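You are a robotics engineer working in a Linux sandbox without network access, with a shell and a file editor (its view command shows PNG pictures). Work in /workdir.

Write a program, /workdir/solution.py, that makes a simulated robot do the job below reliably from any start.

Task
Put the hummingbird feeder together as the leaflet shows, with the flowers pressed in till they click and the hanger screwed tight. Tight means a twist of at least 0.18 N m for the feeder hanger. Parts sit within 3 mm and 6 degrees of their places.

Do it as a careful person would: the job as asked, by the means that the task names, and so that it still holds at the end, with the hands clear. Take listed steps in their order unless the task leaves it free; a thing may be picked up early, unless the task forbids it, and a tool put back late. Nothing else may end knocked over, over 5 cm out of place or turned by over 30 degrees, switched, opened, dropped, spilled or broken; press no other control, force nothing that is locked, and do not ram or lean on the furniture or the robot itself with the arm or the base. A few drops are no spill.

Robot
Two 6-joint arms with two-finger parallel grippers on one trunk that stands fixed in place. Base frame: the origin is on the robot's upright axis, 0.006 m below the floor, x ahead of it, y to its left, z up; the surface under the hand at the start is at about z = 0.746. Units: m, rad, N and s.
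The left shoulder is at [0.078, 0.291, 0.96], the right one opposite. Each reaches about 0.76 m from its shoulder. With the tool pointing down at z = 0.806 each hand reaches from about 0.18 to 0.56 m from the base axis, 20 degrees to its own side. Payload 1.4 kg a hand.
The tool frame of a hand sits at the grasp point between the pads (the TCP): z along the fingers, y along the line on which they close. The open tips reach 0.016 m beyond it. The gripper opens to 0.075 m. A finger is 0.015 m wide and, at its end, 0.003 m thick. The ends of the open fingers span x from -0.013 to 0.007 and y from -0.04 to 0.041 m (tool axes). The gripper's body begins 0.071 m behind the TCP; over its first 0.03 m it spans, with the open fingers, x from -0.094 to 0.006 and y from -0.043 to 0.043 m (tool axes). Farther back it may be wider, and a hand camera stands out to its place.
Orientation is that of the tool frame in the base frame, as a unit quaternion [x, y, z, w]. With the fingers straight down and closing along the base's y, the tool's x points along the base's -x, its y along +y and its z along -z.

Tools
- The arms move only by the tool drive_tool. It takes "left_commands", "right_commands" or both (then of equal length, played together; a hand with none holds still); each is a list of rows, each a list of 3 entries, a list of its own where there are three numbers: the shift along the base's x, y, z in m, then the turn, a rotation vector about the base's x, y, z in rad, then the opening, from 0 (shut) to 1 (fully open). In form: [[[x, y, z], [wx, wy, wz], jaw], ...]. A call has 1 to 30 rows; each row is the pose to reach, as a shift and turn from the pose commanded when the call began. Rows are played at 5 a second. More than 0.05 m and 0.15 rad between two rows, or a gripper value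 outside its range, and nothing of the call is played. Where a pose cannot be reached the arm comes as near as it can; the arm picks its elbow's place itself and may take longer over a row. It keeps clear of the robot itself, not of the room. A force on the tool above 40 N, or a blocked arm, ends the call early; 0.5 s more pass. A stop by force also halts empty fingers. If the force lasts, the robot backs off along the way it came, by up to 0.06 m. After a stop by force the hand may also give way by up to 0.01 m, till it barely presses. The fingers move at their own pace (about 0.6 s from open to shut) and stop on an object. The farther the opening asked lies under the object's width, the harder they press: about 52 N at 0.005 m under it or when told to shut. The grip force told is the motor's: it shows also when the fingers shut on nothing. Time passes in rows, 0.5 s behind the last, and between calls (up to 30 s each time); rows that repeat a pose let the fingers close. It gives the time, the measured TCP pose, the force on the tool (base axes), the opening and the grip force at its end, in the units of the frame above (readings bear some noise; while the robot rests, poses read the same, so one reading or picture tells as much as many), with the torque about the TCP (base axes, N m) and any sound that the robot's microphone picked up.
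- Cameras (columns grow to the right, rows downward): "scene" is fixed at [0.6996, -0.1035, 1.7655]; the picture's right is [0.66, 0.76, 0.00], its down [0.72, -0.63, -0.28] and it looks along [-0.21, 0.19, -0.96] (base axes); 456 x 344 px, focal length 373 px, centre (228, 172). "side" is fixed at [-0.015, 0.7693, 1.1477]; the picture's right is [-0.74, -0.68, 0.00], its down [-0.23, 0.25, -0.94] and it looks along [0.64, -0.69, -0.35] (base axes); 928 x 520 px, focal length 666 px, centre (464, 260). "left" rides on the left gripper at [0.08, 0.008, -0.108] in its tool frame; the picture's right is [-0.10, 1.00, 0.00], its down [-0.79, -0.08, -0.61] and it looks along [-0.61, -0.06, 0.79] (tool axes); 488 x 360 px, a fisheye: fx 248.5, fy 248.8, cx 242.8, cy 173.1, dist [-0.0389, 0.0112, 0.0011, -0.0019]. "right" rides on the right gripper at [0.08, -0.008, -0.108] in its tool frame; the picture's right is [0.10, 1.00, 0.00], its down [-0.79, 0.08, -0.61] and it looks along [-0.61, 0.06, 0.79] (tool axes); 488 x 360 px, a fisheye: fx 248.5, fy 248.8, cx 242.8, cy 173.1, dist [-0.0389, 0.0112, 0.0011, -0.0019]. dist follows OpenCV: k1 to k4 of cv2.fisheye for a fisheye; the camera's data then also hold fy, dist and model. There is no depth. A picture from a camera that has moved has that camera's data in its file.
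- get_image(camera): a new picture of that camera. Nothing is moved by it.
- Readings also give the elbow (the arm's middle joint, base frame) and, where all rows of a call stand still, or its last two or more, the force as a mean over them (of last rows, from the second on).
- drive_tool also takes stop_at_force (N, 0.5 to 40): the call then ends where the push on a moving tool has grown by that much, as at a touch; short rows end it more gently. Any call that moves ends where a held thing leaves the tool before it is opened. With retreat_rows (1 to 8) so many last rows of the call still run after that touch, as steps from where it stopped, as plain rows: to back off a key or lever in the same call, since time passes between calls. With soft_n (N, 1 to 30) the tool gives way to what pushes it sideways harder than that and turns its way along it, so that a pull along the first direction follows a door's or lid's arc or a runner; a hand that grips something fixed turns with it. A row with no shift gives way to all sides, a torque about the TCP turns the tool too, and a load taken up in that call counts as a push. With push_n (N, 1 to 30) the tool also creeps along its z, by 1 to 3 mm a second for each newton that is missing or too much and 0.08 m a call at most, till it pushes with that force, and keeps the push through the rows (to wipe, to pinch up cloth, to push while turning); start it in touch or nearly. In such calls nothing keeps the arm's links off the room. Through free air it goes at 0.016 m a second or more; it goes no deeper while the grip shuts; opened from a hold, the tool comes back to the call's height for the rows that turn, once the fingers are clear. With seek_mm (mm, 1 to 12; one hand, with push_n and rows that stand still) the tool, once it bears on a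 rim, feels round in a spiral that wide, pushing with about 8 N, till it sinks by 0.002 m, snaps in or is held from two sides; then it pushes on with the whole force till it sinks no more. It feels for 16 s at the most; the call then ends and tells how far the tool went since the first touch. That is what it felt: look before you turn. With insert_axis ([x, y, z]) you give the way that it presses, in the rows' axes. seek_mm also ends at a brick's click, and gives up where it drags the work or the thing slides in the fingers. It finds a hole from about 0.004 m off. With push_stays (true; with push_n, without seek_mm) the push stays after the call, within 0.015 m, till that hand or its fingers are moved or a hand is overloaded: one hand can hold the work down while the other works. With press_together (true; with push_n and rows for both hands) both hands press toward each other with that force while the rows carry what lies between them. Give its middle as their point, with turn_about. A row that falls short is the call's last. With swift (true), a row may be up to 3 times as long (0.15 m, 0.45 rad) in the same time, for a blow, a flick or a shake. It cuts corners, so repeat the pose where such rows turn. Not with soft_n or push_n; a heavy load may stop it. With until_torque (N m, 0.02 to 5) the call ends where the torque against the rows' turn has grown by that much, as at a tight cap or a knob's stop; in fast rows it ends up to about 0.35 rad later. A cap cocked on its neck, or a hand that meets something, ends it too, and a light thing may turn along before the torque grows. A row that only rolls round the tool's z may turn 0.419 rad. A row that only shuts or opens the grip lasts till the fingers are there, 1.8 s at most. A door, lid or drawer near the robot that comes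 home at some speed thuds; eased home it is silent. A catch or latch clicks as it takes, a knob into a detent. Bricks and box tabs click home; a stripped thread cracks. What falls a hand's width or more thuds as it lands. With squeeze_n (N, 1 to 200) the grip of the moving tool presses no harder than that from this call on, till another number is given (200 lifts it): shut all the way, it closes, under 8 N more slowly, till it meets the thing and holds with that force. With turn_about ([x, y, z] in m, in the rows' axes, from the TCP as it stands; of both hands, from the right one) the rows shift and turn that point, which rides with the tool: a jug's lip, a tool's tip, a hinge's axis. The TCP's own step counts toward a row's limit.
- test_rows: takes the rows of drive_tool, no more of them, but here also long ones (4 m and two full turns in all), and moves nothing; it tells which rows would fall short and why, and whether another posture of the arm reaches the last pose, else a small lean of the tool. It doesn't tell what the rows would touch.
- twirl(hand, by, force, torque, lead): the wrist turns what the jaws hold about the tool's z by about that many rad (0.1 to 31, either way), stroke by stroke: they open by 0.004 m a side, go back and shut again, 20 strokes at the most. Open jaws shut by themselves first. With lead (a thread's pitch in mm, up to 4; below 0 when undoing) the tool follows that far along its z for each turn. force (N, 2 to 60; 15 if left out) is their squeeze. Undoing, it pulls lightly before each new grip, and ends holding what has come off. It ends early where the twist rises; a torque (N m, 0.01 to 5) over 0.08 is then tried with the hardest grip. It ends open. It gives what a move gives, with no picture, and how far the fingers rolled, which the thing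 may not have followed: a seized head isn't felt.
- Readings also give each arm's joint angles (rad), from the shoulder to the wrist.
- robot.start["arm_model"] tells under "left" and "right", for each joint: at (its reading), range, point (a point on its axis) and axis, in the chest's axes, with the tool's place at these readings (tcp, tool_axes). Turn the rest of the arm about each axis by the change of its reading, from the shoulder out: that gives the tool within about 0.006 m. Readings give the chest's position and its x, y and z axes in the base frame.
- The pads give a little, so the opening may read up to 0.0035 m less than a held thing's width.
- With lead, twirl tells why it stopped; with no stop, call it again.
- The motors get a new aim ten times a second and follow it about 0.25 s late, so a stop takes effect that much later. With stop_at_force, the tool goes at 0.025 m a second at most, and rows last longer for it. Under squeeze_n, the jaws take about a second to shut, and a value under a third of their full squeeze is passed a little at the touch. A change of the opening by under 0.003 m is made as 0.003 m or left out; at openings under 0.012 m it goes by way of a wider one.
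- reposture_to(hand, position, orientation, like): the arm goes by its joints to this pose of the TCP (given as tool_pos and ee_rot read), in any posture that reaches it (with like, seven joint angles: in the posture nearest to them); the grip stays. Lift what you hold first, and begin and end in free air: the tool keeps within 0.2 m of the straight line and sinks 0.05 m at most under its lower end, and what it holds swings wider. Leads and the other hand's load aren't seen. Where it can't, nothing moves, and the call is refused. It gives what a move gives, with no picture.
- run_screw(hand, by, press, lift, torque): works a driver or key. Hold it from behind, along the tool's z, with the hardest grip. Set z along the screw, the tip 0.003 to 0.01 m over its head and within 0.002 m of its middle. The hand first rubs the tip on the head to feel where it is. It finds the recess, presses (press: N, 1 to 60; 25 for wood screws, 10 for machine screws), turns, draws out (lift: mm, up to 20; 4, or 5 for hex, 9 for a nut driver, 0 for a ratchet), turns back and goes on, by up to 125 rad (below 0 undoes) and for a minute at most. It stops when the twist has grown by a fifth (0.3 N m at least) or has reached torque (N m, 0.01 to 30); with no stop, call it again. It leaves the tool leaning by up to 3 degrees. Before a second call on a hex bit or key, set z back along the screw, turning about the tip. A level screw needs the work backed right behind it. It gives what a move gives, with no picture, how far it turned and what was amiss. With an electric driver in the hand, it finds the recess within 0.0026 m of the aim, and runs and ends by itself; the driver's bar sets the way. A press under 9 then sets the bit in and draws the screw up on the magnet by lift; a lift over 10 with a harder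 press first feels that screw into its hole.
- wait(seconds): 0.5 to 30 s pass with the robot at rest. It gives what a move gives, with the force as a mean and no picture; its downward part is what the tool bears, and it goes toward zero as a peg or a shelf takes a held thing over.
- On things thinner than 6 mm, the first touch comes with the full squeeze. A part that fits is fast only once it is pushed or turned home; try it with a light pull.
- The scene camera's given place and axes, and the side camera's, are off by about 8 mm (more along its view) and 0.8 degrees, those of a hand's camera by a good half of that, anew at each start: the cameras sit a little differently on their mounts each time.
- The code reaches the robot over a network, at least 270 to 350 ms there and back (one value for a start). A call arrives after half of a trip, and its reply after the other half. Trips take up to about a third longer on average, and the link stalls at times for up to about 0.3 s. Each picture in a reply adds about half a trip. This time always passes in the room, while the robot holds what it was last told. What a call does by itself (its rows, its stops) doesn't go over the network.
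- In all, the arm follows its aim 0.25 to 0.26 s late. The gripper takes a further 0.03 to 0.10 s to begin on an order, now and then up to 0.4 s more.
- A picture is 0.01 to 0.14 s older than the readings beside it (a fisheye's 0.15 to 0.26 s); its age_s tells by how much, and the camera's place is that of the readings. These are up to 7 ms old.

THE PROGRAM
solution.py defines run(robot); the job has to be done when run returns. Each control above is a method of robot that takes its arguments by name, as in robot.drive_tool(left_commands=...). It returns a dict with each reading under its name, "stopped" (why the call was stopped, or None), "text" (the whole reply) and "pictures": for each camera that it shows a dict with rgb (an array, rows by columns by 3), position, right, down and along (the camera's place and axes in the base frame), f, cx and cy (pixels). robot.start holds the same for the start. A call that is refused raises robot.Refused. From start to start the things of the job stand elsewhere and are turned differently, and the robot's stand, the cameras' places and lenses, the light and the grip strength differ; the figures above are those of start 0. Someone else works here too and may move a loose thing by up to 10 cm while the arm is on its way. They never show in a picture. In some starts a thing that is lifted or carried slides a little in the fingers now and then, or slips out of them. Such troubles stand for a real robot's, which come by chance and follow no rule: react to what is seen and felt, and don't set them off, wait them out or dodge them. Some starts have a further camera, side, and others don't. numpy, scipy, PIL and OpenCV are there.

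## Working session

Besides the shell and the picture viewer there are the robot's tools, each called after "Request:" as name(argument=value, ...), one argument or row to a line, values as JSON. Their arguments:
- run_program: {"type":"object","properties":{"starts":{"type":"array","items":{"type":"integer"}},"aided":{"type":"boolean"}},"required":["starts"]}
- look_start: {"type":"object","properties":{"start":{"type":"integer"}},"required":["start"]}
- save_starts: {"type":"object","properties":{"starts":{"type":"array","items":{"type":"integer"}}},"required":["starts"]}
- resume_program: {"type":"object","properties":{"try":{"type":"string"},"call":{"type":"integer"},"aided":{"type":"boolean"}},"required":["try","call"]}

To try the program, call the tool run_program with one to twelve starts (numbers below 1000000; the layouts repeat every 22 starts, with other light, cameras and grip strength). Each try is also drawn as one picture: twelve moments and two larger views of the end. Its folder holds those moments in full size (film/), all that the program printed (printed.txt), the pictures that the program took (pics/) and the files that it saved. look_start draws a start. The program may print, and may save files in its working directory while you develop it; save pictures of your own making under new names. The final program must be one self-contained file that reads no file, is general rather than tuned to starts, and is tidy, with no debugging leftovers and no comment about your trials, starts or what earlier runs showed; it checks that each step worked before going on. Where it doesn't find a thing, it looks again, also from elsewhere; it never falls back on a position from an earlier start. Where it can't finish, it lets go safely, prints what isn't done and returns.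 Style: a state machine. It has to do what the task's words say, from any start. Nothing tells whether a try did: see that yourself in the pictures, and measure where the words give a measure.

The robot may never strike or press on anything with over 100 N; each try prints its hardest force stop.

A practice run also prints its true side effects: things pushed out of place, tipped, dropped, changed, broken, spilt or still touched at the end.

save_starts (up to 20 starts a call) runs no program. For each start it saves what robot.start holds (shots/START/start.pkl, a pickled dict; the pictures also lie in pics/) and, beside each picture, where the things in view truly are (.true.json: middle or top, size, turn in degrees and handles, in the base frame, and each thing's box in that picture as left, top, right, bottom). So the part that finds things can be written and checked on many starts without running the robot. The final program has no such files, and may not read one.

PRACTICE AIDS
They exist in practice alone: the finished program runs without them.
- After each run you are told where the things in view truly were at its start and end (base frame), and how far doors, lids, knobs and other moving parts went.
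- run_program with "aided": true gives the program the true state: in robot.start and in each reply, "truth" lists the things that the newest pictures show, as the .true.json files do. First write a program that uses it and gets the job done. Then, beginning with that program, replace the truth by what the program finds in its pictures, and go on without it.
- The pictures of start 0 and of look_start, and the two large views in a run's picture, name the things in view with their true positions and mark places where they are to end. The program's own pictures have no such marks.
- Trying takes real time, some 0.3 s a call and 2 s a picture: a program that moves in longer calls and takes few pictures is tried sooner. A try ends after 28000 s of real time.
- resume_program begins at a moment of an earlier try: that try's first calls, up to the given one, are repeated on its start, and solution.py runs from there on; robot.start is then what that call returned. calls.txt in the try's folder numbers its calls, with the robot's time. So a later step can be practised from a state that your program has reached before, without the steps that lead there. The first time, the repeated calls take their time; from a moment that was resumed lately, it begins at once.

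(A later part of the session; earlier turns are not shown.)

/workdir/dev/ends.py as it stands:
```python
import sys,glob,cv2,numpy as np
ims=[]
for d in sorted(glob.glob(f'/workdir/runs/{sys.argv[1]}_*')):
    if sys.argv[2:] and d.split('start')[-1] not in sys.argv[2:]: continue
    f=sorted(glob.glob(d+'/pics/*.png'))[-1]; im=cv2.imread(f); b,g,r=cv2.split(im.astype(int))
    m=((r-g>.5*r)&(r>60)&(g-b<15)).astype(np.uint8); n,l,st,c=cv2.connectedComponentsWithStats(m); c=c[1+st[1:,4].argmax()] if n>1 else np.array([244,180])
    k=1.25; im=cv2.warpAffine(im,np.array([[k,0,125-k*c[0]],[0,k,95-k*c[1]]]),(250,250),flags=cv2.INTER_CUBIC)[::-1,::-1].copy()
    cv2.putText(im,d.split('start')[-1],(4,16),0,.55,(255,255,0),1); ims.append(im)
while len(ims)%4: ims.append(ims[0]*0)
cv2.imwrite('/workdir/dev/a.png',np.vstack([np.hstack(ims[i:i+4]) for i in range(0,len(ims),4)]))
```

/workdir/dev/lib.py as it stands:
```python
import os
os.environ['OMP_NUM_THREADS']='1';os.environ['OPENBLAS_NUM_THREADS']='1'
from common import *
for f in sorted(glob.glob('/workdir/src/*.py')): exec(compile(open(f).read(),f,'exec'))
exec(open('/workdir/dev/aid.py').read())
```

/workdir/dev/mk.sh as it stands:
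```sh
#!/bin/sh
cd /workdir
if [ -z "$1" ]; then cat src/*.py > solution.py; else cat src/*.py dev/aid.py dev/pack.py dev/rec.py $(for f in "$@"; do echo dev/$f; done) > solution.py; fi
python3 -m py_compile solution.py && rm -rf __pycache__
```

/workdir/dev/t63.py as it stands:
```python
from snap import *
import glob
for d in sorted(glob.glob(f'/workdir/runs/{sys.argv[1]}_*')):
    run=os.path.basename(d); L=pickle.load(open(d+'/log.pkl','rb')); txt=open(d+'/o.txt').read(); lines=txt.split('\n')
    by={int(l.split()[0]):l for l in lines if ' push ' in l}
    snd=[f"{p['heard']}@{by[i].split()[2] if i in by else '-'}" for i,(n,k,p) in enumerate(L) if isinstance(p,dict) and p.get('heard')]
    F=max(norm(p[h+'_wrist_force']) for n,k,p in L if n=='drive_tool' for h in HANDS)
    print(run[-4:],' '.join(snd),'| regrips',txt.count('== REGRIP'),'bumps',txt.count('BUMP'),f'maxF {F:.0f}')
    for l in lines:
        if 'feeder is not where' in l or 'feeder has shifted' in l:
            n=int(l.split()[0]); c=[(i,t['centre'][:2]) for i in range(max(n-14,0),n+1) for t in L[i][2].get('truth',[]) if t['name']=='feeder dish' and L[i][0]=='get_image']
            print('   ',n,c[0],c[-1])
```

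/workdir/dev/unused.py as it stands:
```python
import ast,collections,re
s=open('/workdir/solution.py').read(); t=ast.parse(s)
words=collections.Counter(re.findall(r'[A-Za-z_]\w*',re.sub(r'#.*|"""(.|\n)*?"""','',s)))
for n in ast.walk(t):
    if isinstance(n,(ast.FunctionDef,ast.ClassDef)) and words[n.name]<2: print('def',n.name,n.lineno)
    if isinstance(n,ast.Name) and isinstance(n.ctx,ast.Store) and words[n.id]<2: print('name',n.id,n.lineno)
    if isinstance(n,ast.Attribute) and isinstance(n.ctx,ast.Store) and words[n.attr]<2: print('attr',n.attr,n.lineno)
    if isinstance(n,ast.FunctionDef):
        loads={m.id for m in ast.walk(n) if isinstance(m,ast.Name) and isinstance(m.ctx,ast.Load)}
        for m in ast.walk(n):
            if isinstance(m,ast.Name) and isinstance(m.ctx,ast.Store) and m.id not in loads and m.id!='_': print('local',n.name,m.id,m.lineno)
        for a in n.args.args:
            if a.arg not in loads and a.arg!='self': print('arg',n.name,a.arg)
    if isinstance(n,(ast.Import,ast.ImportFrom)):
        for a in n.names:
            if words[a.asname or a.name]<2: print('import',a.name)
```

```bash
cd /workdir/dev; ./mk.sh; cp ../solution.py final_074.py; cp -r ../src src_074; python3 t72.py 073; python3 t63.py 073 | cut -c1-150; grep -B14 -A6 "SETBACK" ../runs/073_start8060/o.txt | cut -c1-130
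```

```text
55 tip ahead depth lean roll pitch tilt pushes regrip
50
[[-0.  -2.2  8.1 14.  -4.  15.   0.   0.   0. ]
 [ 0.9 -0.7  8.6 17.5 -2.  20.   0.   1.   0. ]
 [ 2.8  0.7 10.2 19.2  0.1 20.   0.   1.   0. ]
 [ 3.9  2.  11.  33.2  1.6 35.   0.   2.   0. ]
 [ 4.9  3.6 11.6 43.7  3.1 45.   0.   3.   1. ]]
5
[[  2.1   1.    9.8  35.5  -0.4 -35.   68.    1.    0. ]
 [  2.2   1.1   9.9  35.6  -0.2 -35.   69.6   1.4   0. ]
 [  2.8   1.7  10.3  36.4   0.9 -35.   73.    2.    0. ]
 [  4.5   3.1  11.3  40.5   1.4 -30.   73.6   2.6   0.6]
 [  4.7   3.2  11.5  40.7   1.6 -30.   74.    3.    1. ]]
[[  2.2   1.4   9.7  28.6   1.6  30.    0.    0.    1. ]
 [ -0.   -0.6   8.2  33.2   0.7  35.    0.    1.    1. ]
 [  1.2   0.    8.4  19.6   0.4  20.    0.    0.    1. ]
 [  0.9  -0.8   9.4  33.   -0.7  35.    0.    3.    1. ]
 [  4.7   3.2  11.5  40.2   1.1 -30.   73.    3.    1. ]]
7057 snap@11 snap@7 snap@7 snap@7 snap@11 | regrips 1 bumps 0 maxF 28
8058 snap@7 snap@7 snap@7 snap@15 snap@11 | regrips 1 bumps 0 maxF 26
8059 snap@7 snap@11 snap@11 snap@7 snap@11 | regrips 0 bumps 0 maxF 27
8060 snap@7 snap@11 snap@11 snap@7 snap@11 | regrips 0 bumps 0 maxF 28
8061 snap@7 snap@11 snap@7 snap@7 snap@11 | regrips 0 bumps 0 maxF 27
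8062 snap@7 snap@7 snap@11 snap@7 snap@11 | regrips 0 bumps 0 maxF 26
8063 snap@11 snap@11 snap@7 snap@11 snap@11 | regrips 1 bumps 0 maxF 27
8064 snap@11 snap@11 snap@11 snap@11 snap@11 | regrips 1 bumps 0 maxF 28
8065 snap@7 snap@7 snap@7 snap@7 snap@7 | regrips 0 bumps 0 maxF 29
8066 snap@7 snap@7 snap@7 snap@7 snap@11 | regrips 0 bumps 0 maxF 27
8067 snap@7 snap@7 snap@7 snap@7 snap@11 | regrips 1 bumps 1 maxF 27
73 push 0 dev [1.0 -1.1 2.2] F [0 -1 -1] M -0.01
74 push 2 dev [-2.9 4.2 -3.5] F [0 0 -1] M -0.02
75 push 0 dev [0.1 0.8 0.5] F [-1 1 -0] M -0.01
76 push 0 dev [-0.1 -0.7 1.8] F [1 0 -0] M -0.02
76 == RELEASE cover cpu 28 t 156
78 == VERIFY cover cpu 28 t 160
79 look l78 d79 C88 r71 a91 | [328 -23 780] t0 e[0 -1 0] T0
79 == CHOOSE cover cpu 28 t 160
80 scout scene l82 r79 d91 C90 a77 | miss  [328 -23 780] t0 e[0 -1 -0] T0
80 == APPROACH flower cpu 29 t 160
83 scout right l85 r82 a81 F88 h72 f74 f76 f64 | miss  [451 -385 754] t0 e[-1 -2 1] T0
83 pick flower r [451 -385 765] y-15 p10 t0 r0 g20 c0.1
83 == GRASP flower cpu 30 t 172
85 look r80 l89 a81 F0! h84 f74 f70 | [451 -385 754] t0 e[56 35 1] T180
85 !! SETBACK grasp the flower is not between the fingers
85 == RECOVER flower cpu 30 t 176
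86 push 0 dev [0.5 -0.8 1.1] F [0 -0 0] M -0.03
90 removed flower [451 -385 742]
90 adopt? flower 0.87 [394 -423 753] 180
90 scout right r81 a80 h76 f79 f66 f68 f88 | miss  -
90 removed flower [451 -385 742]
```

```bash
cd /workdir; cmp solution.py dev/final_074.py && echo same; head -32 solution.py; grep -n -i -E "trial|start [0-9]|earlier|debug|truth|pickle|open\(['\"]|TODO|imwrite|practice" solution.py; awk 'length>120' solution.py; wc -l solution.py; cd dev; python3 unused.py
```

```text
same
"""Puts the hummingbird feeder together in the leaflet's order: dish, cover, five flowers, ant guard, hanger.

The parts are found by fitting their outlines to the pictures.  One filter (World) holds their poses together
with the errors of the arms and cameras, so that every picture refines both.  Job, at the end of this file, is
the state machine: each state does one step and checks it, and a setback leads to RECOVER.
"""
from collections import namedtuple
from copy import deepcopy
from enum import Enum
from functools import cached_property, lru_cache, partial
from itertools import islice, product

import cv2
import numpy as np
from scipy.spatial import ConvexHull
from scipy.spatial.transform import Rotation

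# ---------------------------------------------------------------------------
# Poses (4 x 4 matrices, base frame unless the name says otherwise)
# ---------------------------------------------------------------------------
MM = 1e-3
DEG = np.pi / 180
EX, EY, EZ = np.eye(3)
HANDS = ("left", "right")
OTHER = {"left": "right", "right": "left"}
norm = np.linalg.norm


def unit(v):
    v = np.asarray(v, float)
    return v / np.maximum(np.sqrt((v * v).sum(-1, keepdims=True)), 1e-12)

2567 solution.py
arg outline focal
def __len__ 590
local learn error 924
local learn error 925
```

Request:
run_program(
  starts=[7062,7063,7064,7065,7066,7067,7068,7069,7070,7071,7072],
)

```text
start 7062: the program ran to its end; ended at 884 s after 446 calls; force stops 0; side effects: none; picture: runs/074_start7062/film.png
truly, at the start (base frame, m): feeder dish middle [0.564, 0.196, 0.771], turned 179.0 degrees; feeder cover middle [0.413, 0.407, 0.746], turned -171.0 degrees; ant guard middle [0.691, 0.015, 0.739], turned 79.0 degrees; feeder flower middle [0.54, 0.05, 0.742], turned 109.0 degrees; feeder flower middle [0.574, -0.005, 0.742], turned 52.0 degrees; feeder flower middle [0.377, -0.046, 0.742], turned -145.0 degrees; feeder flower middle [0.529, -0.257, 0.742], turned 62.0 degrees; feeder flower middle [0.404, -0.225, 0.742], turned -165.0 degrees; feeder hanger middle [0.384, 0.131, 0.74], turned 11.0 degrees
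truly, at the end (base frame, m): feeder dish middle [0.321, 0.594, 0.771], turned -152.0 degrees; feeder cover middle [0.321, 0.594, 0.769], turned -169.0 degrees; ant guard middle [0.321, 0.594, 0.793], turned 123.0 degrees; feeder flower middle [0.352, 0.627, 0.765], turned 152.0 degrees; feeder flower middle [0.277, 0.585, 0.765], turned 124.0 degrees; feeder flower middle [0.299, 0.633, 0.765], turned 66.0 degrees; feeder flower middle [0.362, 0.575, 0.765], turned -150.0 degrees; feeder flower middle [0.316, 0.549, 0.765], turned -62.0 degrees; feeder hanger middle [0.321, 0.594, 0.837], turned -162.0 degrees
The feeder is put together.

start 7063: the program ran to its end; ended at 828 s after 452 calls; force stops 0; side effects: none; picture: runs/074_start7063/film.png
truly, at the start (base frame, m): feeder dish middle [0.477, 0.077, 0.78], turned -88.0 degrees; feeder cover middle [0.49, 0.303, 0.755], turned -60.0 degrees; ant guard middle [0.425, -0.314, 0.748], turned -163.0 degrees; feeder flower middle [0.697, -0.206, 0.751], turned -32.0 degrees; feeder flower middle [0.57, -0.054, 0.751], turned -128.0 degrees; feeder flower middle [0.645, -0.03, 0.751], turned 26.0 degrees; feeder flower middle [0.65, -0.097, 0.751], turned 143.0 degrees; feeder flower middle [0.384, -0.239, 0.751], turned -129.0 degrees; feeder hanger middle [0.405, -0.104, 0.749], turned -45.0 degrees
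truly, at the end (base frame, m): feeder dish middle [0.332, 0.042, 0.78], turned -118.0 degrees; feeder cover middle [0.332, 0.042, 0.778], turned -134.0 degrees; ant guard middle [0.332, 0.042, 0.802], turned -127.0 degrees; feeder flower middle [0.292, 0.062, 0.775], turned 62.0 degrees; feeder flower middle [0.338, 0.087, 0.775], turned -113.0 degrees; feeder flower middle [0.353, 0.003, 0.775], turned 77.0 degrees; feeder flower middle [0.376, 0.05, 0.775], turned 163.0 degrees; feeder flower middle [0.301, 0.01, 0.775], turned -97.0 degrees; feeder hanger middle [0.332, 0.042, 0.847], turned -32.0 degrees
The feeder is put together.

start 7064: the program ran to its end; ended at 947 s after 498 calls; force stops 0; side effects: none; picture: runs/074_start7064/film.png
truly, at the start (base frame, m): feeder dish middle [0.49, -0.049, 0.778], turned 84.0 degrees; feeder cover middle [0.557, 0.22, 0.753], turned -96.0 degrees; ant guard middle [0.575, -0.434, 0.745], turned 156.0 degrees; feeder flower middle [0.518, -0.185, 0.749], turned -111.0 degrees; feeder flower middle [0.434, -0.416, 0.749], turned 87.0 degrees; feeder flower middle [0.744, -0.135, 0.749], turned -86.0 degrees; feeder flower middle [0.361, -0.205, 0.749], turned -26.0 degrees; feeder flower middle [0.746, -0.068, 0.749], turned -141.0 degrees; feeder hanger middle [0.599, -0.282, 0.747], turned -10.0 degrees
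truly, at the end (base frame, m): feeder dish middle [0.313, -0.053, 0.778], turned 62.0 degrees; feeder cover middle [0.313, -0.053, 0.776], turned -156.0 degrees; ant guard middle [0.313, -0.052, 0.799], turned 175.0 degrees; feeder flower middle [0.272, -0.071, 0.772], turned -108.0 degrees; feeder flower middle [0.336, -0.014, 0.772], turned 122.0 degrees; feeder flower middle [0.283, -0.019, 0.772], turned -84.0 degrees; feeder flower middle [0.357, -0.062, 0.772], turned -39.0 degrees; feeder flower middle [0.318, -0.098, 0.772], turned 145.0 degrees; feeder hanger middle [0.313, -0.053, 0.844], turned -71.0 degrees
set_down: stopped in row 6 (right hand): the held thing left the tool; the commanded pose is now the measured one
set_down: stopped in row 12 (left hand): the held thing left the tool; the commanded pose is now the measured one
The feeder is put together.

start 7065: the program ran to its end; ended at 850 s after 440 calls; force stops 0; side effects: none; picture: runs/074_start7065/film.png
truly, at the start (base frame, m): feeder dish middle [0.613, 0.114, 0.773], turned -156.0 degrees; feeder cover middle [0.552, 0.355, 0.748], turned 151.0 degrees; ant guard middle [0.456, -0.103, 0.741], turned -103.0 degrees; feeder flower middle [0.576, -0.043, 0.744], turned 48.0 degrees; feeder flower middle [0.469, -0.222, 0.744], turned -140.0 degrees; feeder flower middle [0.403, 0.128, 0.744], turned 46.0 degrees; feeder flower middle [0.371, 0.061, 0.744], turned -66.0 degrees; feeder flower middle [0.453, 0.062, 0.744], turned -76.0 degrees; feeder hanger middle [0.664, -0.259, 0.742], turned -120.0 degrees
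truly, at the end (base frame, m): feeder dish middle [0.296, -0.077, 0.773], turned 107.0 degrees; feeder cover middle [0.297, -0.077, 0.771], turned 34.0 degrees; ant guard middle [0.297, -0.077, 0.795], turned -144.0 degrees; feeder flower middle [0.252, -0.076, 0.768], turned 50.0 degrees; feeder flower middle [0.332, -0.105, 0.768], turned -166.0 degrees; feeder flower middle [0.285, -0.034, 0.768], turned 16.0 degrees; feeder flower middle [0.334, -0.052, 0.768], turned -134.0 degrees; feeder flower middle [0.282, -0.12, 0.768], turned -175.0 degrees; feeder hanger middle [0.296, -0.077, 0.84], turned -85.0 degrees
approach: the flower is not where it was
The feeder is put together.

start 7066: the program ran to its end; ended at 845 s after 418 calls; force stops 0; side effects: none; picture: runs/074_start7066/film.png
truly, at the start (base frame, m): feeder dish middle [0.503, 0.139, 0.778], turned 176.0 degrees; feeder cover middle [0.398, 0.366, 0.753], turned 119.0 degrees; ant guard middle [0.538, -0.024, 0.745], turned -143.0 degrees; feeder flower middle [0.484, -0.281, 0.749], turned 119.0 degrees; feeder flower middle [0.529, -0.145, 0.749], turned 102.0 degrees; feeder flower middle [0.647, -0.262, 0.749], turned 119.0 degrees; feeder flower middle [0.726, -0.092, 0.749], turned -6.0 degrees; feeder flower middle [0.34, -0.072, 0.749], turned -45.0 degrees; feeder hanger middle [0.419, -0.05, 0.747], turned -31.0 degrees
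truly, at the end (base frame, m): feeder dish middle [0.306, 0.082, 0.778], turned 130.0 degrees; feeder cover middle [0.305, 0.082, 0.776], turned 41.0 degrees; ant guard middle [0.306, 0.083, 0.799], turned -129.0 degrees; feeder flower middle [0.295, 0.038, 0.772], turned 132.0 degrees; feeder flower middle [0.339, 0.112, 0.772], turned 148.0 degrees; feeder flower middle [0.288, 0.123, 0.772], turned -167.0 degrees; feeder flower middle [0.261, 0.078, 0.772], turned -35.0 degrees; feeder flower middle [0.344, 0.059, 0.772], turned -47.0 degrees; feeder hanger middle [0.306, 0.082, 0.844], turned -133.0 degrees
The feeder is put together.

start 7067: the program ran to its end; ended at 711 s after 370 calls; force stops 0; side effects: none; picture: runs/074_start7067/film.png
truly, at the start (base frame, m): feeder dish middle [0.54, 0.209, 0.776], turned 91.0 degrees; feeder cover middle [0.536, 0.422, 0.751], turned 70.0 degrees; ant guard middle [0.51, -0.017, 0.744], turned -32.0 degrees; feeder flower middle [0.291, 0.061, 0.747], turned -15.0 degrees; feeder flower middle [0.515, 0.057, 0.747], turned -159.0 degrees; feeder flower middle [0.471, -0.207, 0.747], turned 160.0 degrees; feeder flower middle [0.361, 0.158, 0.747], turned 158.0 degrees; feeder flower middle [0.372, -0.144, 0.747], turned 105.0 degrees; feeder hanger middle [0.378, -0.253, 0.745], turned -38.0 degrees
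truly, at the end (base frame, m): feeder dish middle [0.364, 0.297, 0.776], turned 98.0 degrees; feeder cover middle [0.364, 0.298, 0.774], turned 44.0 degrees; ant guard middle [0.364, 0.297, 0.798], turned -10.0 degrees; feeder flower middle [0.397, 0.329, 0.771], turned 53.0 degrees; feeder flower middle [0.344, 0.338, 0.771], turned 177.0 degrees; feeder flower middle [0.319, 0.292, 0.771], turned -104.0 degrees; feeder flower middle [0.404, 0.276, 0.771], turned -179.0 degrees; feeder flower middle [0.356, 0.253, 0.771], turned 98.0 degrees; feeder hanger middle [0.364, 0.297, 0.843], turned 149.0 degrees
The feeder is put together.

start 7068: the program ran to its end; ended at 821 s after 431 calls; force stops 0; side effects: none; picture: runs/074_start7068/film.png
truly, at the start (base frame, m): feeder dish middle [0.39, 0.226, 0.787], turned -15.0 degrees; feeder cover middle [0.522, 0.504, 0.762], turned 24.0 degrees; ant guard middle [0.626, -0.094, 0.754], turned -133.0 degrees; feeder flower middle [0.502, 0.104, 0.758], turned 3.0 degrees; feeder flower middle [0.524, -0.124, 0.758], turned -6.0 degrees; feeder flower middle [0.596, -0.005, 0.758], turned -11.0 degrees; feeder flower middle [0.537, -0.24, 0.758], turned -119.0 degrees; feeder flower middle [0.44, 0.025, 0.758], turned -130.0 degrees; feeder hanger middle [0.335, 0.003, 0.756], turned 77.0 degrees
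truly, at the end (base frame, m): feeder dish middle [0.314, -0.152, 0.787], turned -101.0 degrees; feeder cover middle [0.314, -0.152, 0.785], turned -119.0 degrees; ant guard middle [0.314, -0.152, 0.808], turned -158.0 degrees; feeder flower middle [0.308, -0.108, 0.781], turned -99.0 degrees; feeder flower middle [0.292, -0.192, 0.781], turned 0.0 degrees; feeder flower middle [0.269, -0.144, 0.781], turned -8.0 degrees; feeder flower middle [0.344, -0.185, 0.781], turned -131.0 degrees; feeder flower middle [0.354, -0.133, 0.781], turned -156.0 degrees; feeder hanger middle [0.314, -0.152, 0.853], turned 156.0 degrees
The feeder is put together.

start 7069: the program ran to its end; ended at 769 s after 398 calls; force stops 0; side effects: none; picture: runs/074_start7069/film.png
truly, at the start (base frame, m): feeder dish middle [0.377, 0.112, 0.789], turned -43.0 degrees; feeder cover middle [0.724, 0.317, 0.764], turned 100.0 degrees; ant guard middle [0.491, -0.278, 0.757], turned -126.0 degrees; feeder flower middle [0.59, -0.196, 0.76], turned -84.0 degrees; feeder flower middle [0.578, -0.125, 0.76], turned -60.0 degrees; feeder flower middle [0.546, 0.118, 0.76], turned -73.0 degrees; feeder flower middle [0.364, -0.078, 0.76], turned 40.0 degrees; feeder flower middle [0.435, -0.061, 0.76], turned 163.0 degrees; feeder hanger middle [0.655, 0.01, 0.758], turned 48.0 degrees
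truly, at the end (base frame, m): feeder dish middle [0.362, 0.122, 0.789], turned -140.0 degrees; feeder cover middle [0.363, 0.122, 0.787], turned -34.0 degrees; ant guard middle [0.363, 0.122, 0.811], turned -149.0 degrees; feeder flower middle [0.398, 0.15, 0.784], turned -94.0 degrees; feeder flower middle [0.4, 0.097, 0.784], turned -130.0 degrees; feeder flower middle [0.318, 0.12, 0.784], turned 172.0 degrees; feeder flower middle [0.351, 0.078, 0.784], turned -46.0 degrees; feeder flower middle [0.347, 0.164, 0.784], turned 108.0 degrees; feeder hanger middle [0.362, 0.122, 0.856], turned 35.0 degrees
The feeder is put together.

start 7070: the program ran to its end; ended at 781 s after 397 calls; force stops 0; side effects: none; picture: runs/074_start7070/film.png
truly, at the start (base frame, m): feeder dish middle [0.469, -0.039, 0.772], turned 60.0 degrees; feeder cover middle [0.534, 0.217, 0.747], turned -106.0 degrees; ant guard middle [0.52, -0.228, 0.74], turned -26.0 degrees; feeder flower middle [0.452, -0.383, 0.743], turned -19.0 degrees; feeder flower middle [0.577, -0.358, 0.743], turned -104.0 degrees; feeder flower middle [0.603, -0.233, 0.743], turned 158.0 degrees; feeder flower middle [0.686, -0.284, 0.743], turned -123.0 degrees; feeder flower middle [0.692, -0.177, 0.743], turned -32.0 degrees; feeder hanger middle [0.554, -0.428, 0.741], turned 169.0 degrees
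truly, at the end (base frame, m): feeder dish middle [0.339, -0.028, 0.772], turned 51.0 degrees; feeder cover middle [0.339, -0.027, 0.77], turned -164.0 degrees; ant guard middle [0.339, -0.028, 0.794], turned -25.0 degrees; feeder flower middle [0.381, -0.043, 0.767], turned -57.0 degrees; feeder flower middle [0.366, 0.008, 0.767], turned -83.0 degrees; feeder flower middle [0.295, -0.04, 0.767], turned -151.0 degrees; feeder flower middle [0.337, -0.072, 0.767], turned -87.0 degrees; feeder flower middle [0.313, 0.01, 0.767], turned 34.0 degrees; feeder hanger middle [0.339, -0.028, 0.839], turned -150.0 degrees
The feeder is put together.

start 7071: the program ran to its end; ended at 907 s after 468 calls; force stops 0; side effects: none; picture: runs/074_start7071/film.png
truly, at the start (base frame, m): feeder dish middle [0.621, 0.173, 0.781], turned 1.0 degrees; feeder cover middle [0.582, 0.403, 0.756], turned 53.0 degrees; ant guard middle [0.605, -0.02, 0.748], turned 171.0 degrees; feeder flower middle [0.396, -0.163, 0.752], turned 60.0 degrees; feeder flower middle [0.347, 0.022, 0.752], turned 68.0 degrees; feeder flower middle [0.56, -0.233, 0.752], turned -164.0 degrees; feeder flower middle [0.524, -0.253, 0.752], turned -21.0 degrees; feeder flower middle [0.322, -0.299, 0.752], turned 172.0 degrees; feeder hanger middle [0.407, 0.164, 0.75], turned 19.0 degrees
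truly, at the end (base frame, m): feeder dish middle [0.372, 0.343, 0.781], turned -9.0 degrees; feeder cover middle [0.372, 0.343, 0.779], turned 7.0 degrees; ant guard middle [0.372, 0.343, 0.802], turned 173.0 degrees; feeder flower middle [0.391, 0.302, 0.775], turned 78.0 degrees; feeder flower middle [0.339, 0.313, 0.775], turned 114.0 degrees; feeder flower middle [0.333, 0.365, 0.775], turned -72.0 degrees; feeder flower middle [0.381, 0.387, 0.775], turned 38.0 degrees; feeder flower middle [0.417, 0.349, 0.775], turned -112.0 degrees; feeder hanger middle [0.372, 0.343, 0.847], turned 133.0 degrees
The feeder is put together.

start 7072: the program ran to its end; ended at 848 s after 450 calls; force stops 0; side effects: none; picture: runs/074_start7072/film.png
truly, at the start (base frame, m): feeder dish middle [0.469, 0.11, 0.789], turned -103.0 degrees; feeder cover middle [0.448, 0.407, 0.764], turned 152.0 degrees; ant guard middle [0.536, -0.15, 0.757], turned 119.0 degrees; feeder flower middle [0.673, 0.042, 0.76], turned -82.0 degrees; feeder flower middle [0.615, 0.039, 0.76], turned -162.0 degrees; feeder flower middle [0.417, -0.146, 0.76], turned 122.0 degrees; feeder flower middle [0.348, -0.036, 0.76], turned 103.0 degrees; feeder flower middle [0.263, -0.026, 0.76], turned -24.0 degrees; feeder hanger middle [0.677, 0.18, 0.758], turned -138.0 degrees
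truly, at the end (base frame, m): feeder dish middle [0.289, 0.13, 0.789], turned 126.0 degrees; feeder cover middle [0.289, 0.131, 0.787], turned 1.0 degrees; ant guard middle [0.288, 0.13, 0.811], turned 31.0 degrees; feeder flower middle [0.301, 0.174, 0.783], turned 58.0 degrees; feeder flower middle [0.334, 0.132, 0.783], turned 23.0 degrees; feeder flower middle [0.251, 0.156, 0.783], turned 39.0 degrees; feeder flower middle [0.304, 0.088, 0.783], turned 32.0 degrees; feeder flower middle [0.253, 0.103, 0.783], turned -109.0 degrees; feeder hanger middle [0.289, 0.13, 0.855], turned -108.0 degrees
The feeder is put together.
```

```bash
cd /workdir && cmp solution.py dev/final_074.py && echo same && python3 dev/ends.py 074 && wc -l solution.py
```

```text
same
2567 solution.py
```

Request:
run_program(
  starts=[7073,7074,7075,7076,7077,7078,7079,7080,7081,7082,7083],
)

```text
start 7073: the program ran to its end; ended at 828 s after 416 calls; force stops 0; side effects: none; picture: runs/075_start7073/film.png
truly, at the start (base frame, m): feeder dish middle [0.486, 0.085, 0.778], turned -35.0 degrees; feeder cover middle [0.387, 0.342, 0.753], turned 4.0 degrees; ant guard middle [0.596, -0.156, 0.746], turned -139.0 degrees; feeder flower middle [0.379, -0.096, 0.749], turned 47.0 degrees; feeder flower middle [0.607, -0.233, 0.749], turned -19.0 degrees; feeder flower middle [0.38, -0.403, 0.749], turned -6.0 degrees; feeder flower middle [0.282, -0.193, 0.749], turned -132.0 degrees; feeder flower middle [0.536, -0.289, 0.749], turned 36.0 degrees; feeder hanger middle [0.5, -0.12, 0.747], turned -167.0 degrees
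truly, at the end (base frame, m): feeder dish middle [0.326, 0.052, 0.778], turned -81.0 degrees; feeder cover middle [0.326, 0.052, 0.776], turned -61.0 degrees; ant guard middle [0.326, 0.052, 0.8], turned -111.0 degrees; feeder flower middle [0.371, 0.061, 0.772], turned 45.0 degrees; feeder flower middle [0.286, 0.071, 0.772], turned 101.0 degrees; feeder flower middle [0.332, 0.097, 0.772], turned 53.0 degrees; feeder flower middle [0.296, 0.019, 0.772], turned -147.0 degrees; feeder flower middle [0.348, 0.013, 0.772], turned 110.0 degrees; feeder hanger middle [0.326, 0.052, 0.844], turned 5.0 degrees
The feeder is put together.

start 7074: the program ran to its end; ended at 752 s after 377 calls; force stops 0; side effects: none; picture: runs/075_start7074/film.png
truly, at the start (base frame, m): feeder dish middle [0.395, 0.573, 0.785], turned 40.0 degrees; feeder cover middle [0.081, 0.61, 0.76], turned -91.0 degrees; ant guard middle [0.296, 0.436, 0.753], turned -34.0 degrees; feeder flower middle [0.204, 0.376, 0.756], turned -111.0 degrees; feeder flower middle [0.661, 0.363, 0.756], turned 135.0 degrees; feeder flower middle [0.415, 0.41, 0.756], turned 156.0 degrees; feeder flower middle [0.519, 0.075, 0.756], turned -50.0 degrees; feeder flower middle [0.25, 0.262, 0.756], turned -71.0 degrees; feeder hanger middle [0.495, 0.384, 0.754], turned 31.0 degrees
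truly, at the end (base frame, m): feeder dish middle [0.399, 0.576, 0.785], turned 24.0 degrees; feeder cover middle [0.398, 0.576, 0.783], turned -157.0 degrees; ant guard middle [0.398, 0.576, 0.807], turned -50.0 degrees; feeder flower middle [0.421, 0.615, 0.78], turned -131.0 degrees; feeder flower middle [0.369, 0.61, 0.78], turned 119.0 degrees; feeder flower middle [0.442, 0.566, 0.78], turned 153.0 degrees; feeder flower middle [0.402, 0.531, 0.78], turned 41.0 degrees; feeder flower middle [0.357, 0.559, 0.78], turned 32.0 degrees; feeder hanger middle [0.399, 0.576, 0.852], turned -111.0 degrees
The feeder is put together.

start 7075: the program ran to its end; ended at 860 s after 448 calls; force stops 0; side effects: none; picture: runs/075_start7075/film.png
truly, at the start (base frame, m): feeder dish middle [0.574, 0.073, 0.787], turned 76.0 degrees; feeder cover middle [0.542, 0.38, 0.762], turned 9.0 degrees; ant guard middle [0.647, -0.104, 0.755], turned 154.0 degrees; feeder flower middle [0.382, -0.315, 0.758], turned -26.0 degrees; feeder flower middle [0.541, -0.231, 0.758], turned -59.0 degrees; feeder flower middle [0.29, -0.068, 0.758], turned -152.0 degrees; feeder flower middle [0.403, 0.021, 0.758], turned 157.0 degrees; feeder flower middle [0.293, 0.052, 0.758], turned 147.0 degrees; feeder hanger middle [0.296, -0.307, 0.756], turned 18.0 degrees
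truly, at the end (base frame, m): feeder dish middle [0.334, 0.173, 0.787], turned 63.0 degrees; feeder cover middle [0.333, 0.173, 0.785], turned -45.0 degrees; ant guard middle [0.333, 0.173, 0.808], turned -179.0 degrees; feeder flower middle [0.313, 0.133, 0.781], turned 24.0 degrees; feeder flower middle [0.289, 0.18, 0.781], turned 61.0 degrees; feeder flower middle [0.365, 0.141, 0.781], turned -117.0 degrees; feeder flower middle [0.326, 0.218, 0.781], turned 128.0 degrees; feeder flower middle [0.373, 0.194, 0.781], turned -167.0 degrees; feeder hanger middle [0.334, 0.173, 0.853], turned -99.0 degrees
insert: stopped in row 1 (left hand): the held thing left the tool; the commanded pose is now the measured one
The feeder is put together.

start 7076: the program ran to its end; ended at 749 s after 396 calls; force stops 0; side effects: none; picture: runs/075_start7076/film.png
truly, at the start (base frame, m): feeder dish middle [0.421, 0.16, 0.786], turned -107.0 degrees; feeder cover middle [0.558, 0.37, 0.761], turned -74.0 degrees; ant guard middle [0.59, 0.0, 0.753], turned 169.0 degrees; feeder flower middle [0.329, -0.178, 0.757], turned 128.0 degrees; feeder flower middle [0.516, -0.157, 0.757], turned -64.0 degrees; feeder flower middle [0.421, -0.151, 0.757], turned 31.0 degrees; feeder flower middle [0.348, -0.118, 0.757], turned -50.0 degrees; feeder flower middle [0.547, -0.213, 0.757], turned 85.0 degrees; feeder hanger middle [0.345, -0.03, 0.755], turned -67.0 degrees
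truly, at the end (base frame, m): feeder dish middle [0.411, 0.159, 0.786], turned -165.0 degrees; feeder cover middle [0.411, 0.159, 0.784], turned -164.0 degrees; ant guard middle [0.411, 0.159, 0.807], turned 107.0 degrees; feeder flower middle [0.453, 0.144, 0.78], turned 17.0 degrees; feeder flower middle [0.386, 0.197, 0.78], turned -91.0 degrees; feeder flower middle [0.368, 0.147, 0.78], turned -10.0 degrees; feeder flower middle [0.41, 0.114, 0.78], turned -60.0 degrees; feeder flower middle [0.439, 0.195, 0.78], turned 73.0 degrees; feeder hanger middle [0.411, 0.159, 0.852], turned 0.0 degrees
approach: the flower is not where it was
The feeder is put together.

start 7077: the program ran to its end; ended at 804 s after 428 calls; force stops 0; side effects: none; picture: runs/075_start7077/film.png
truly, at the start (base frame, m): feeder dish middle [0.419, 0.133, 0.775], turned 15.0 degrees; feeder cover middle [0.55, 0.345, 0.75], turned 14.0 degrees; ant guard middle [0.688, -0.037, 0.742], turned 162.0 degrees; feeder flower middle [0.382, -0.221, 0.746], turned -13.0 degrees; feeder flower middle [0.618, 0.095, 0.746], turned 92.0 degrees; feeder flower middle [0.575, 0.04, 0.746], turned -37.0 degrees; feeder flower middle [0.361, -0.077, 0.746], turned -150.0 degrees; feeder flower middle [0.545, -0.22, 0.746], turned -132.0 degrees; feeder hanger middle [0.342, -0.274, 0.744], turned -119.0 degrees
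truly, at the end (base frame, m): feeder dish middle [0.416, 0.133, 0.775], turned 14.0 degrees; feeder cover middle [0.416, 0.133, 0.773], turned -22.0 degrees; ant guard middle [0.416, 0.133, 0.796], turned -165.0 degrees; feeder flower middle [0.413, 0.088, 0.769], turned 17.0 degrees; feeder flower middle [0.392, 0.171, 0.769], turned 91.0 degrees; feeder flower middle [0.373, 0.122, 0.769], turned -41.0 degrees; feeder flower middle [0.458, 0.117, 0.769], turned -135.0 degrees; feeder flower middle [0.445, 0.168, 0.769], turned 1.0 degrees; feeder hanger middle [0.174, -0.292, 0.744], turned 161.0 degrees
set_down: stopped in row 16 (right hand): the held thing left the tool; the commanded pose is now the measured one
set_down: stopped in row 4 (right hand): the held thing left the tool; the commanded pose is now the measured one
approach: no way to take up the hanger
approach: no way to take up the hanger
approach: no way to take up the hanger
approach: no way to take up the hanger
approach: no way to take up the hanger
approach: no way to take up the hanger
approach: no way to take up the hanger
approach: no way to take up the hanger
approach: no way to take up the hanger
approach: no way to take up the hanger
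approach: no way to take up the hanger
approach: no way to take up the hanger
approach: no way to take up the hanger
approach: no way to take up the hanger
approach: no way to take up the hanger
approach: no way to take up the hanger
approach: no way to take up the hanger
approach: no way to take up the hanger
approach: no way to take up the hanger
approach: no way to take up the hanger
approach: no way to take up the hanger
approach: no way to take up the hanger
approach: no way to take up the hanger
Not done: hanger

start 7078: the program ran to its end; ended at 967 s after 495 calls; force stops 0; side effects: none; picture: runs/075_start7078/film.png
truly, at the start (base frame, m): feeder dish middle [0.487, 0.082, 0.787], turned 23.0 degrees; feeder cover middle [0.515, 0.315, 0.762], turned 15.0 degrees; ant guard middle [0.581, -0.082, 0.755], turned 104.0 degrees; feeder flower middle [0.377, -0.167, 0.758], turned 53.0 degrees; feeder flower middle [0.459, -0.239, 0.755], turned -67.0 degrees; feeder flower middle [0.313, -0.227, 0.758], turned 6.0 degrees; feeder flower middle [0.68, -0.274, 0.758], turned 143.0 degrees; feeder flower middle [0.649, -0.06, 0.758], turned -1.0 degrees; feeder hanger middle [0.566, -0.24, 0.756], turned 31.0 degrees
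truly, at the end (base frame, m): feeder dish middle [0.32, 0.002, 0.787], turned -12.0 degrees; feeder cover middle [0.32, 0.002, 0.785], turned -51.0 degrees; ant guard middle [0.319, 0.003, 0.809], turned 106.0 degrees; feeder flower middle [0.296, -0.036, 0.781], turned 78.0 degrees; feeder flower middle [0.362, 0.018, 0.781], turned 58.0 degrees; feeder flower middle [0.317, 0.047, 0.781], turned 71.0 degrees; feeder flower middle [0.349, -0.033, 0.781], turned -130.0 degrees; feeder flower middle [0.277, 0.013, 0.781], turned 57.0 degrees; feeder hanger middle [0.32, 0.002, 0.853], turned -139.0 degrees
approach: the flower is not where it was
The feeder is put together.

start 7079: the program ran to its end; ended at 882 s after 468 calls; force stops 0; side effects: none; picture: runs/075_start7079/film.png
truly, at the start (base frame, m): feeder dish middle [0.563, 0.186, 0.781], turned -30.0 degrees; feeder cover middle [0.419, 0.447, 0.756], turned -113.0 degrees; ant guard middle [0.622, -0.023, 0.748], turned -77.0 degrees; feeder flower middle [0.407, 0.056, 0.752], turned 144.0 degrees; feeder flower middle [0.398, 0.171, 0.752], turned 140.0 degrees; feeder flower middle [0.376, 0.268, 0.752], turned -106.0 degrees; feeder flower middle [0.299, 0.199, 0.752], turned -27.0 degrees; feeder flower middle [0.638, -0.242, 0.752], turned 25.0 degrees; feeder hanger middle [0.445, -0.184, 0.75], turned 126.0 degrees
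truly, at the end (base frame, m): feeder dish middle [0.316, -0.047, 0.781], turned -113.0 degrees; feeder cover middle [0.316, -0.047, 0.779], turned 139.0 degrees; ant guard middle [0.316, -0.048, 0.802], turned -100.0 degrees; feeder flower middle [0.278, -0.07, 0.775], turned 60.0 degrees; feeder flower middle [0.326, -0.091, 0.775], turned 56.0 degrees; feeder flower middle [0.282, -0.018, 0.775], turned 137.0 degrees; feeder flower middle [0.334, -0.005, 0.775], turned -83.0 degrees; feeder flower middle [0.361, -0.051, 0.775], turned 31.0 degrees; feeder hanger middle [0.316, -0.047, 0.847], turned 128.0 degrees
approach: the flower is not where it was
insert: the hanger has slid in the fingers
The feeder is put together.

start 7080: the program ran to its end; ended at 833 s after 432 calls; force stops 0; side effects: none; picture: runs/075_start7080/film.png
truly, at the start (base frame, m): feeder dish middle [0.574, 0.061, 0.789], turned 177.0 degrees; feeder cover middle [0.557, 0.329, 0.764], turned 72.0 degrees; ant guard middle [0.63, -0.232, 0.756], turned -109.0 degrees; feeder flower middle [0.536, -0.264, 0.76], turned 139.0 degrees; feeder flower middle [0.404, -0.255, 0.76], turned 161.0 degrees; feeder flower middle [0.593, -0.303, 0.76], turned 15.0 degrees; feeder flower middle [0.489, -0.115, 0.76], turned 118.0 degrees; feeder flower middle [0.346, 0.037, 0.76], turned -130.0 degrees; feeder hanger middle [0.369, -0.351, 0.757], turned -66.0 degrees
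truly, at the end (base frame, m): feeder dish middle [0.293, -0.111, 0.789], turned 47.0 degrees; feeder cover middle [0.294, -0.11, 0.787], turned -88.0 degrees; ant guard middle [0.294, -0.11, 0.81], turned -177.0 degrees; feeder flower middle [0.319, -0.073, 0.783], turned 127.0 degrees; feeder flower middle [0.295, -0.155, 0.783], turned 71.0 degrees; feeder flower middle [0.251, -0.125, 0.783], turned -12.0 degrees; feeder flower middle [0.266, -0.075, 0.783], turned 57.0 degrees; feeder flower middle [0.337, -0.123, 0.783], turned 111.0 degrees; feeder hanger middle [0.293, -0.111, 0.855], turned -119.0 degrees
The feeder is put together.

start 7081: the program ran to its end; ended at 864 s after 448 calls; force stops 0; side effects: none; picture: runs/075_start7081/film.png
truly, at the start (base frame, m): feeder dish middle [0.603, -0.033, 0.789], turned -104.0 degrees; feeder cover middle [0.5, 0.343, 0.764], turned -65.0 degrees; ant guard middle [0.383, -0.265, 0.757], turned 103.0 degrees; feeder flower middle [0.574, 0.163, 0.76], turned -14.0 degrees; feeder flower middle [0.567, 0.209, 0.76], turned -1.0 degrees; feeder flower middle [0.271, -0.124, 0.76], turned 162.0 degrees; feeder flower middle [0.369, -0.141, 0.76], turned 112.0 degrees; feeder flower middle [0.395, 0.181, 0.76], turned 174.0 degrees; feeder hanger middle [0.607, -0.263, 0.758], turned 26.0 degrees
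truly, at the end (base frame, m): feeder dish middle [0.32, 0.069, 0.789], turned -94.0 degrees; feeder cover middle [0.32, 0.069, 0.787], turned -131.0 degrees; ant guard middle [0.321, 0.069, 0.811], turned 141.0 degrees; feeder flower middle [0.364, 0.079, 0.783], turned -20.0 degrees; feeder flower middle [0.324, 0.114, 0.783], turned -70.0 degrees; feeder flower middle [0.343, 0.03, 0.783], turned 157.0 degrees; feeder flower middle [0.291, 0.035, 0.783], turned 117.0 degrees; feeder flower middle [0.278, 0.086, 0.783], turned -32.0 degrees; feeder hanger middle [0.32, 0.069, 0.855], turned -151.0 degrees
approach: the flower is not where it was
The feeder is put together.

start 7082: the program ran to its end; ended at 797 s after 411 calls; force stops 0; side effects: none; picture: runs/075_start7082/film.png
truly, at the start (base frame, m): feeder dish middle [0.417, 0.178, 0.781], turned 2.0 degrees; feeder cover middle [0.656, 0.352, 0.756], turned -119.0 degrees; ant guard middle [0.567, 0.186, 0.748], turned -101.0 degrees; feeder flower middle [0.588, 0.048, 0.752], turned 155.0 degrees; feeder flower middle [0.424, -0.055, 0.752], turned 122.0 degrees; feeder flower middle [0.375, 0.03, 0.752], turned -137.0 degrees; feeder flower middle [0.725, 0.02, 0.752], turned 61.0 degrees; feeder flower middle [0.492, -0.039, 0.752], turned -17.0 degrees; feeder hanger middle [0.425, -0.18, 0.75], turned -120.0 degrees
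truly, at the end (base frame, m): feeder dish middle [0.406, 0.177, 0.781], turned -29.0 degrees; feeder cover middle [0.407, 0.177, 0.779], turned -173.0 degrees; ant guard middle [0.406, 0.177, 0.802], turned -132.0 degrees; feeder flower middle [0.388, 0.217, 0.775], turned 141.0 degrees; feeder flower middle [0.398, 0.132, 0.775], turned 108.0 degrees; feeder flower middle [0.446, 0.154, 0.775], turned -140.0 degrees; feeder flower middle [0.44, 0.207, 0.775], turned 93.0 degrees; feeder flower middle [0.362, 0.171, 0.775], turned -17.0 degrees; feeder hanger middle [0.406, 0.177, 0.847], turned -7.0 degrees
set_down: stopped in row 14 (left hand): the held thing left the tool; the commanded pose is now the measured one
The feeder is put together.

start 7083: the program ran to its end; ended at 800 s after 423 calls; force stops 0; side effects: none; picture: runs/075_start7083/film.png
truly, at the start (base frame, m): feeder dish middle [0.468, 0.117, 0.772], turned -115.0 degrees; feeder cover middle [0.599, 0.413, 0.747], turned 0.0 degrees; ant guard middle [0.637, 0.166, 0.74], turned 71.0 degrees; feeder flower middle [0.482, -0.19, 0.743], turned -94.0 degrees; feeder flower middle [0.304, 0.077, 0.743], turned -52.0 degrees; feeder flower middle [0.657, 0.086, 0.743], turned -156.0 degrees; feeder flower middle [0.515, -0.079, 0.743], turned -4.0 degrees; feeder flower middle [0.36, -0.209, 0.743], turned -129.0 degrees; feeder hanger middle [0.476, -0.312, 0.741], turned -120.0 degrees
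truly, at the end (base frame, m): feeder dish middle [0.293, -0.069, 0.772], turned 179.0 degrees; feeder cover middle [0.293, -0.069, 0.77], turned -106.0 degrees; ant guard middle [0.293, -0.069, 0.794], turned -13.0 degrees; feeder flower middle [0.248, -0.071, 0.766], turned -70.0 degrees; feeder flower middle [0.33, -0.094, 0.766], turned -100.0 degrees; feeder flower middle [0.277, -0.027, 0.766], turned 94.0 degrees; feeder flower middle [0.281, -0.112, 0.766], turned 5.0 degrees; feeder flower middle [0.328, -0.041, 0.766], turned -130.0 degrees; feeder hanger middle [0.293, -0.069, 0.838], turned -3.0 degrees
approach: no way to take up the flower
The feeder is put together.
```

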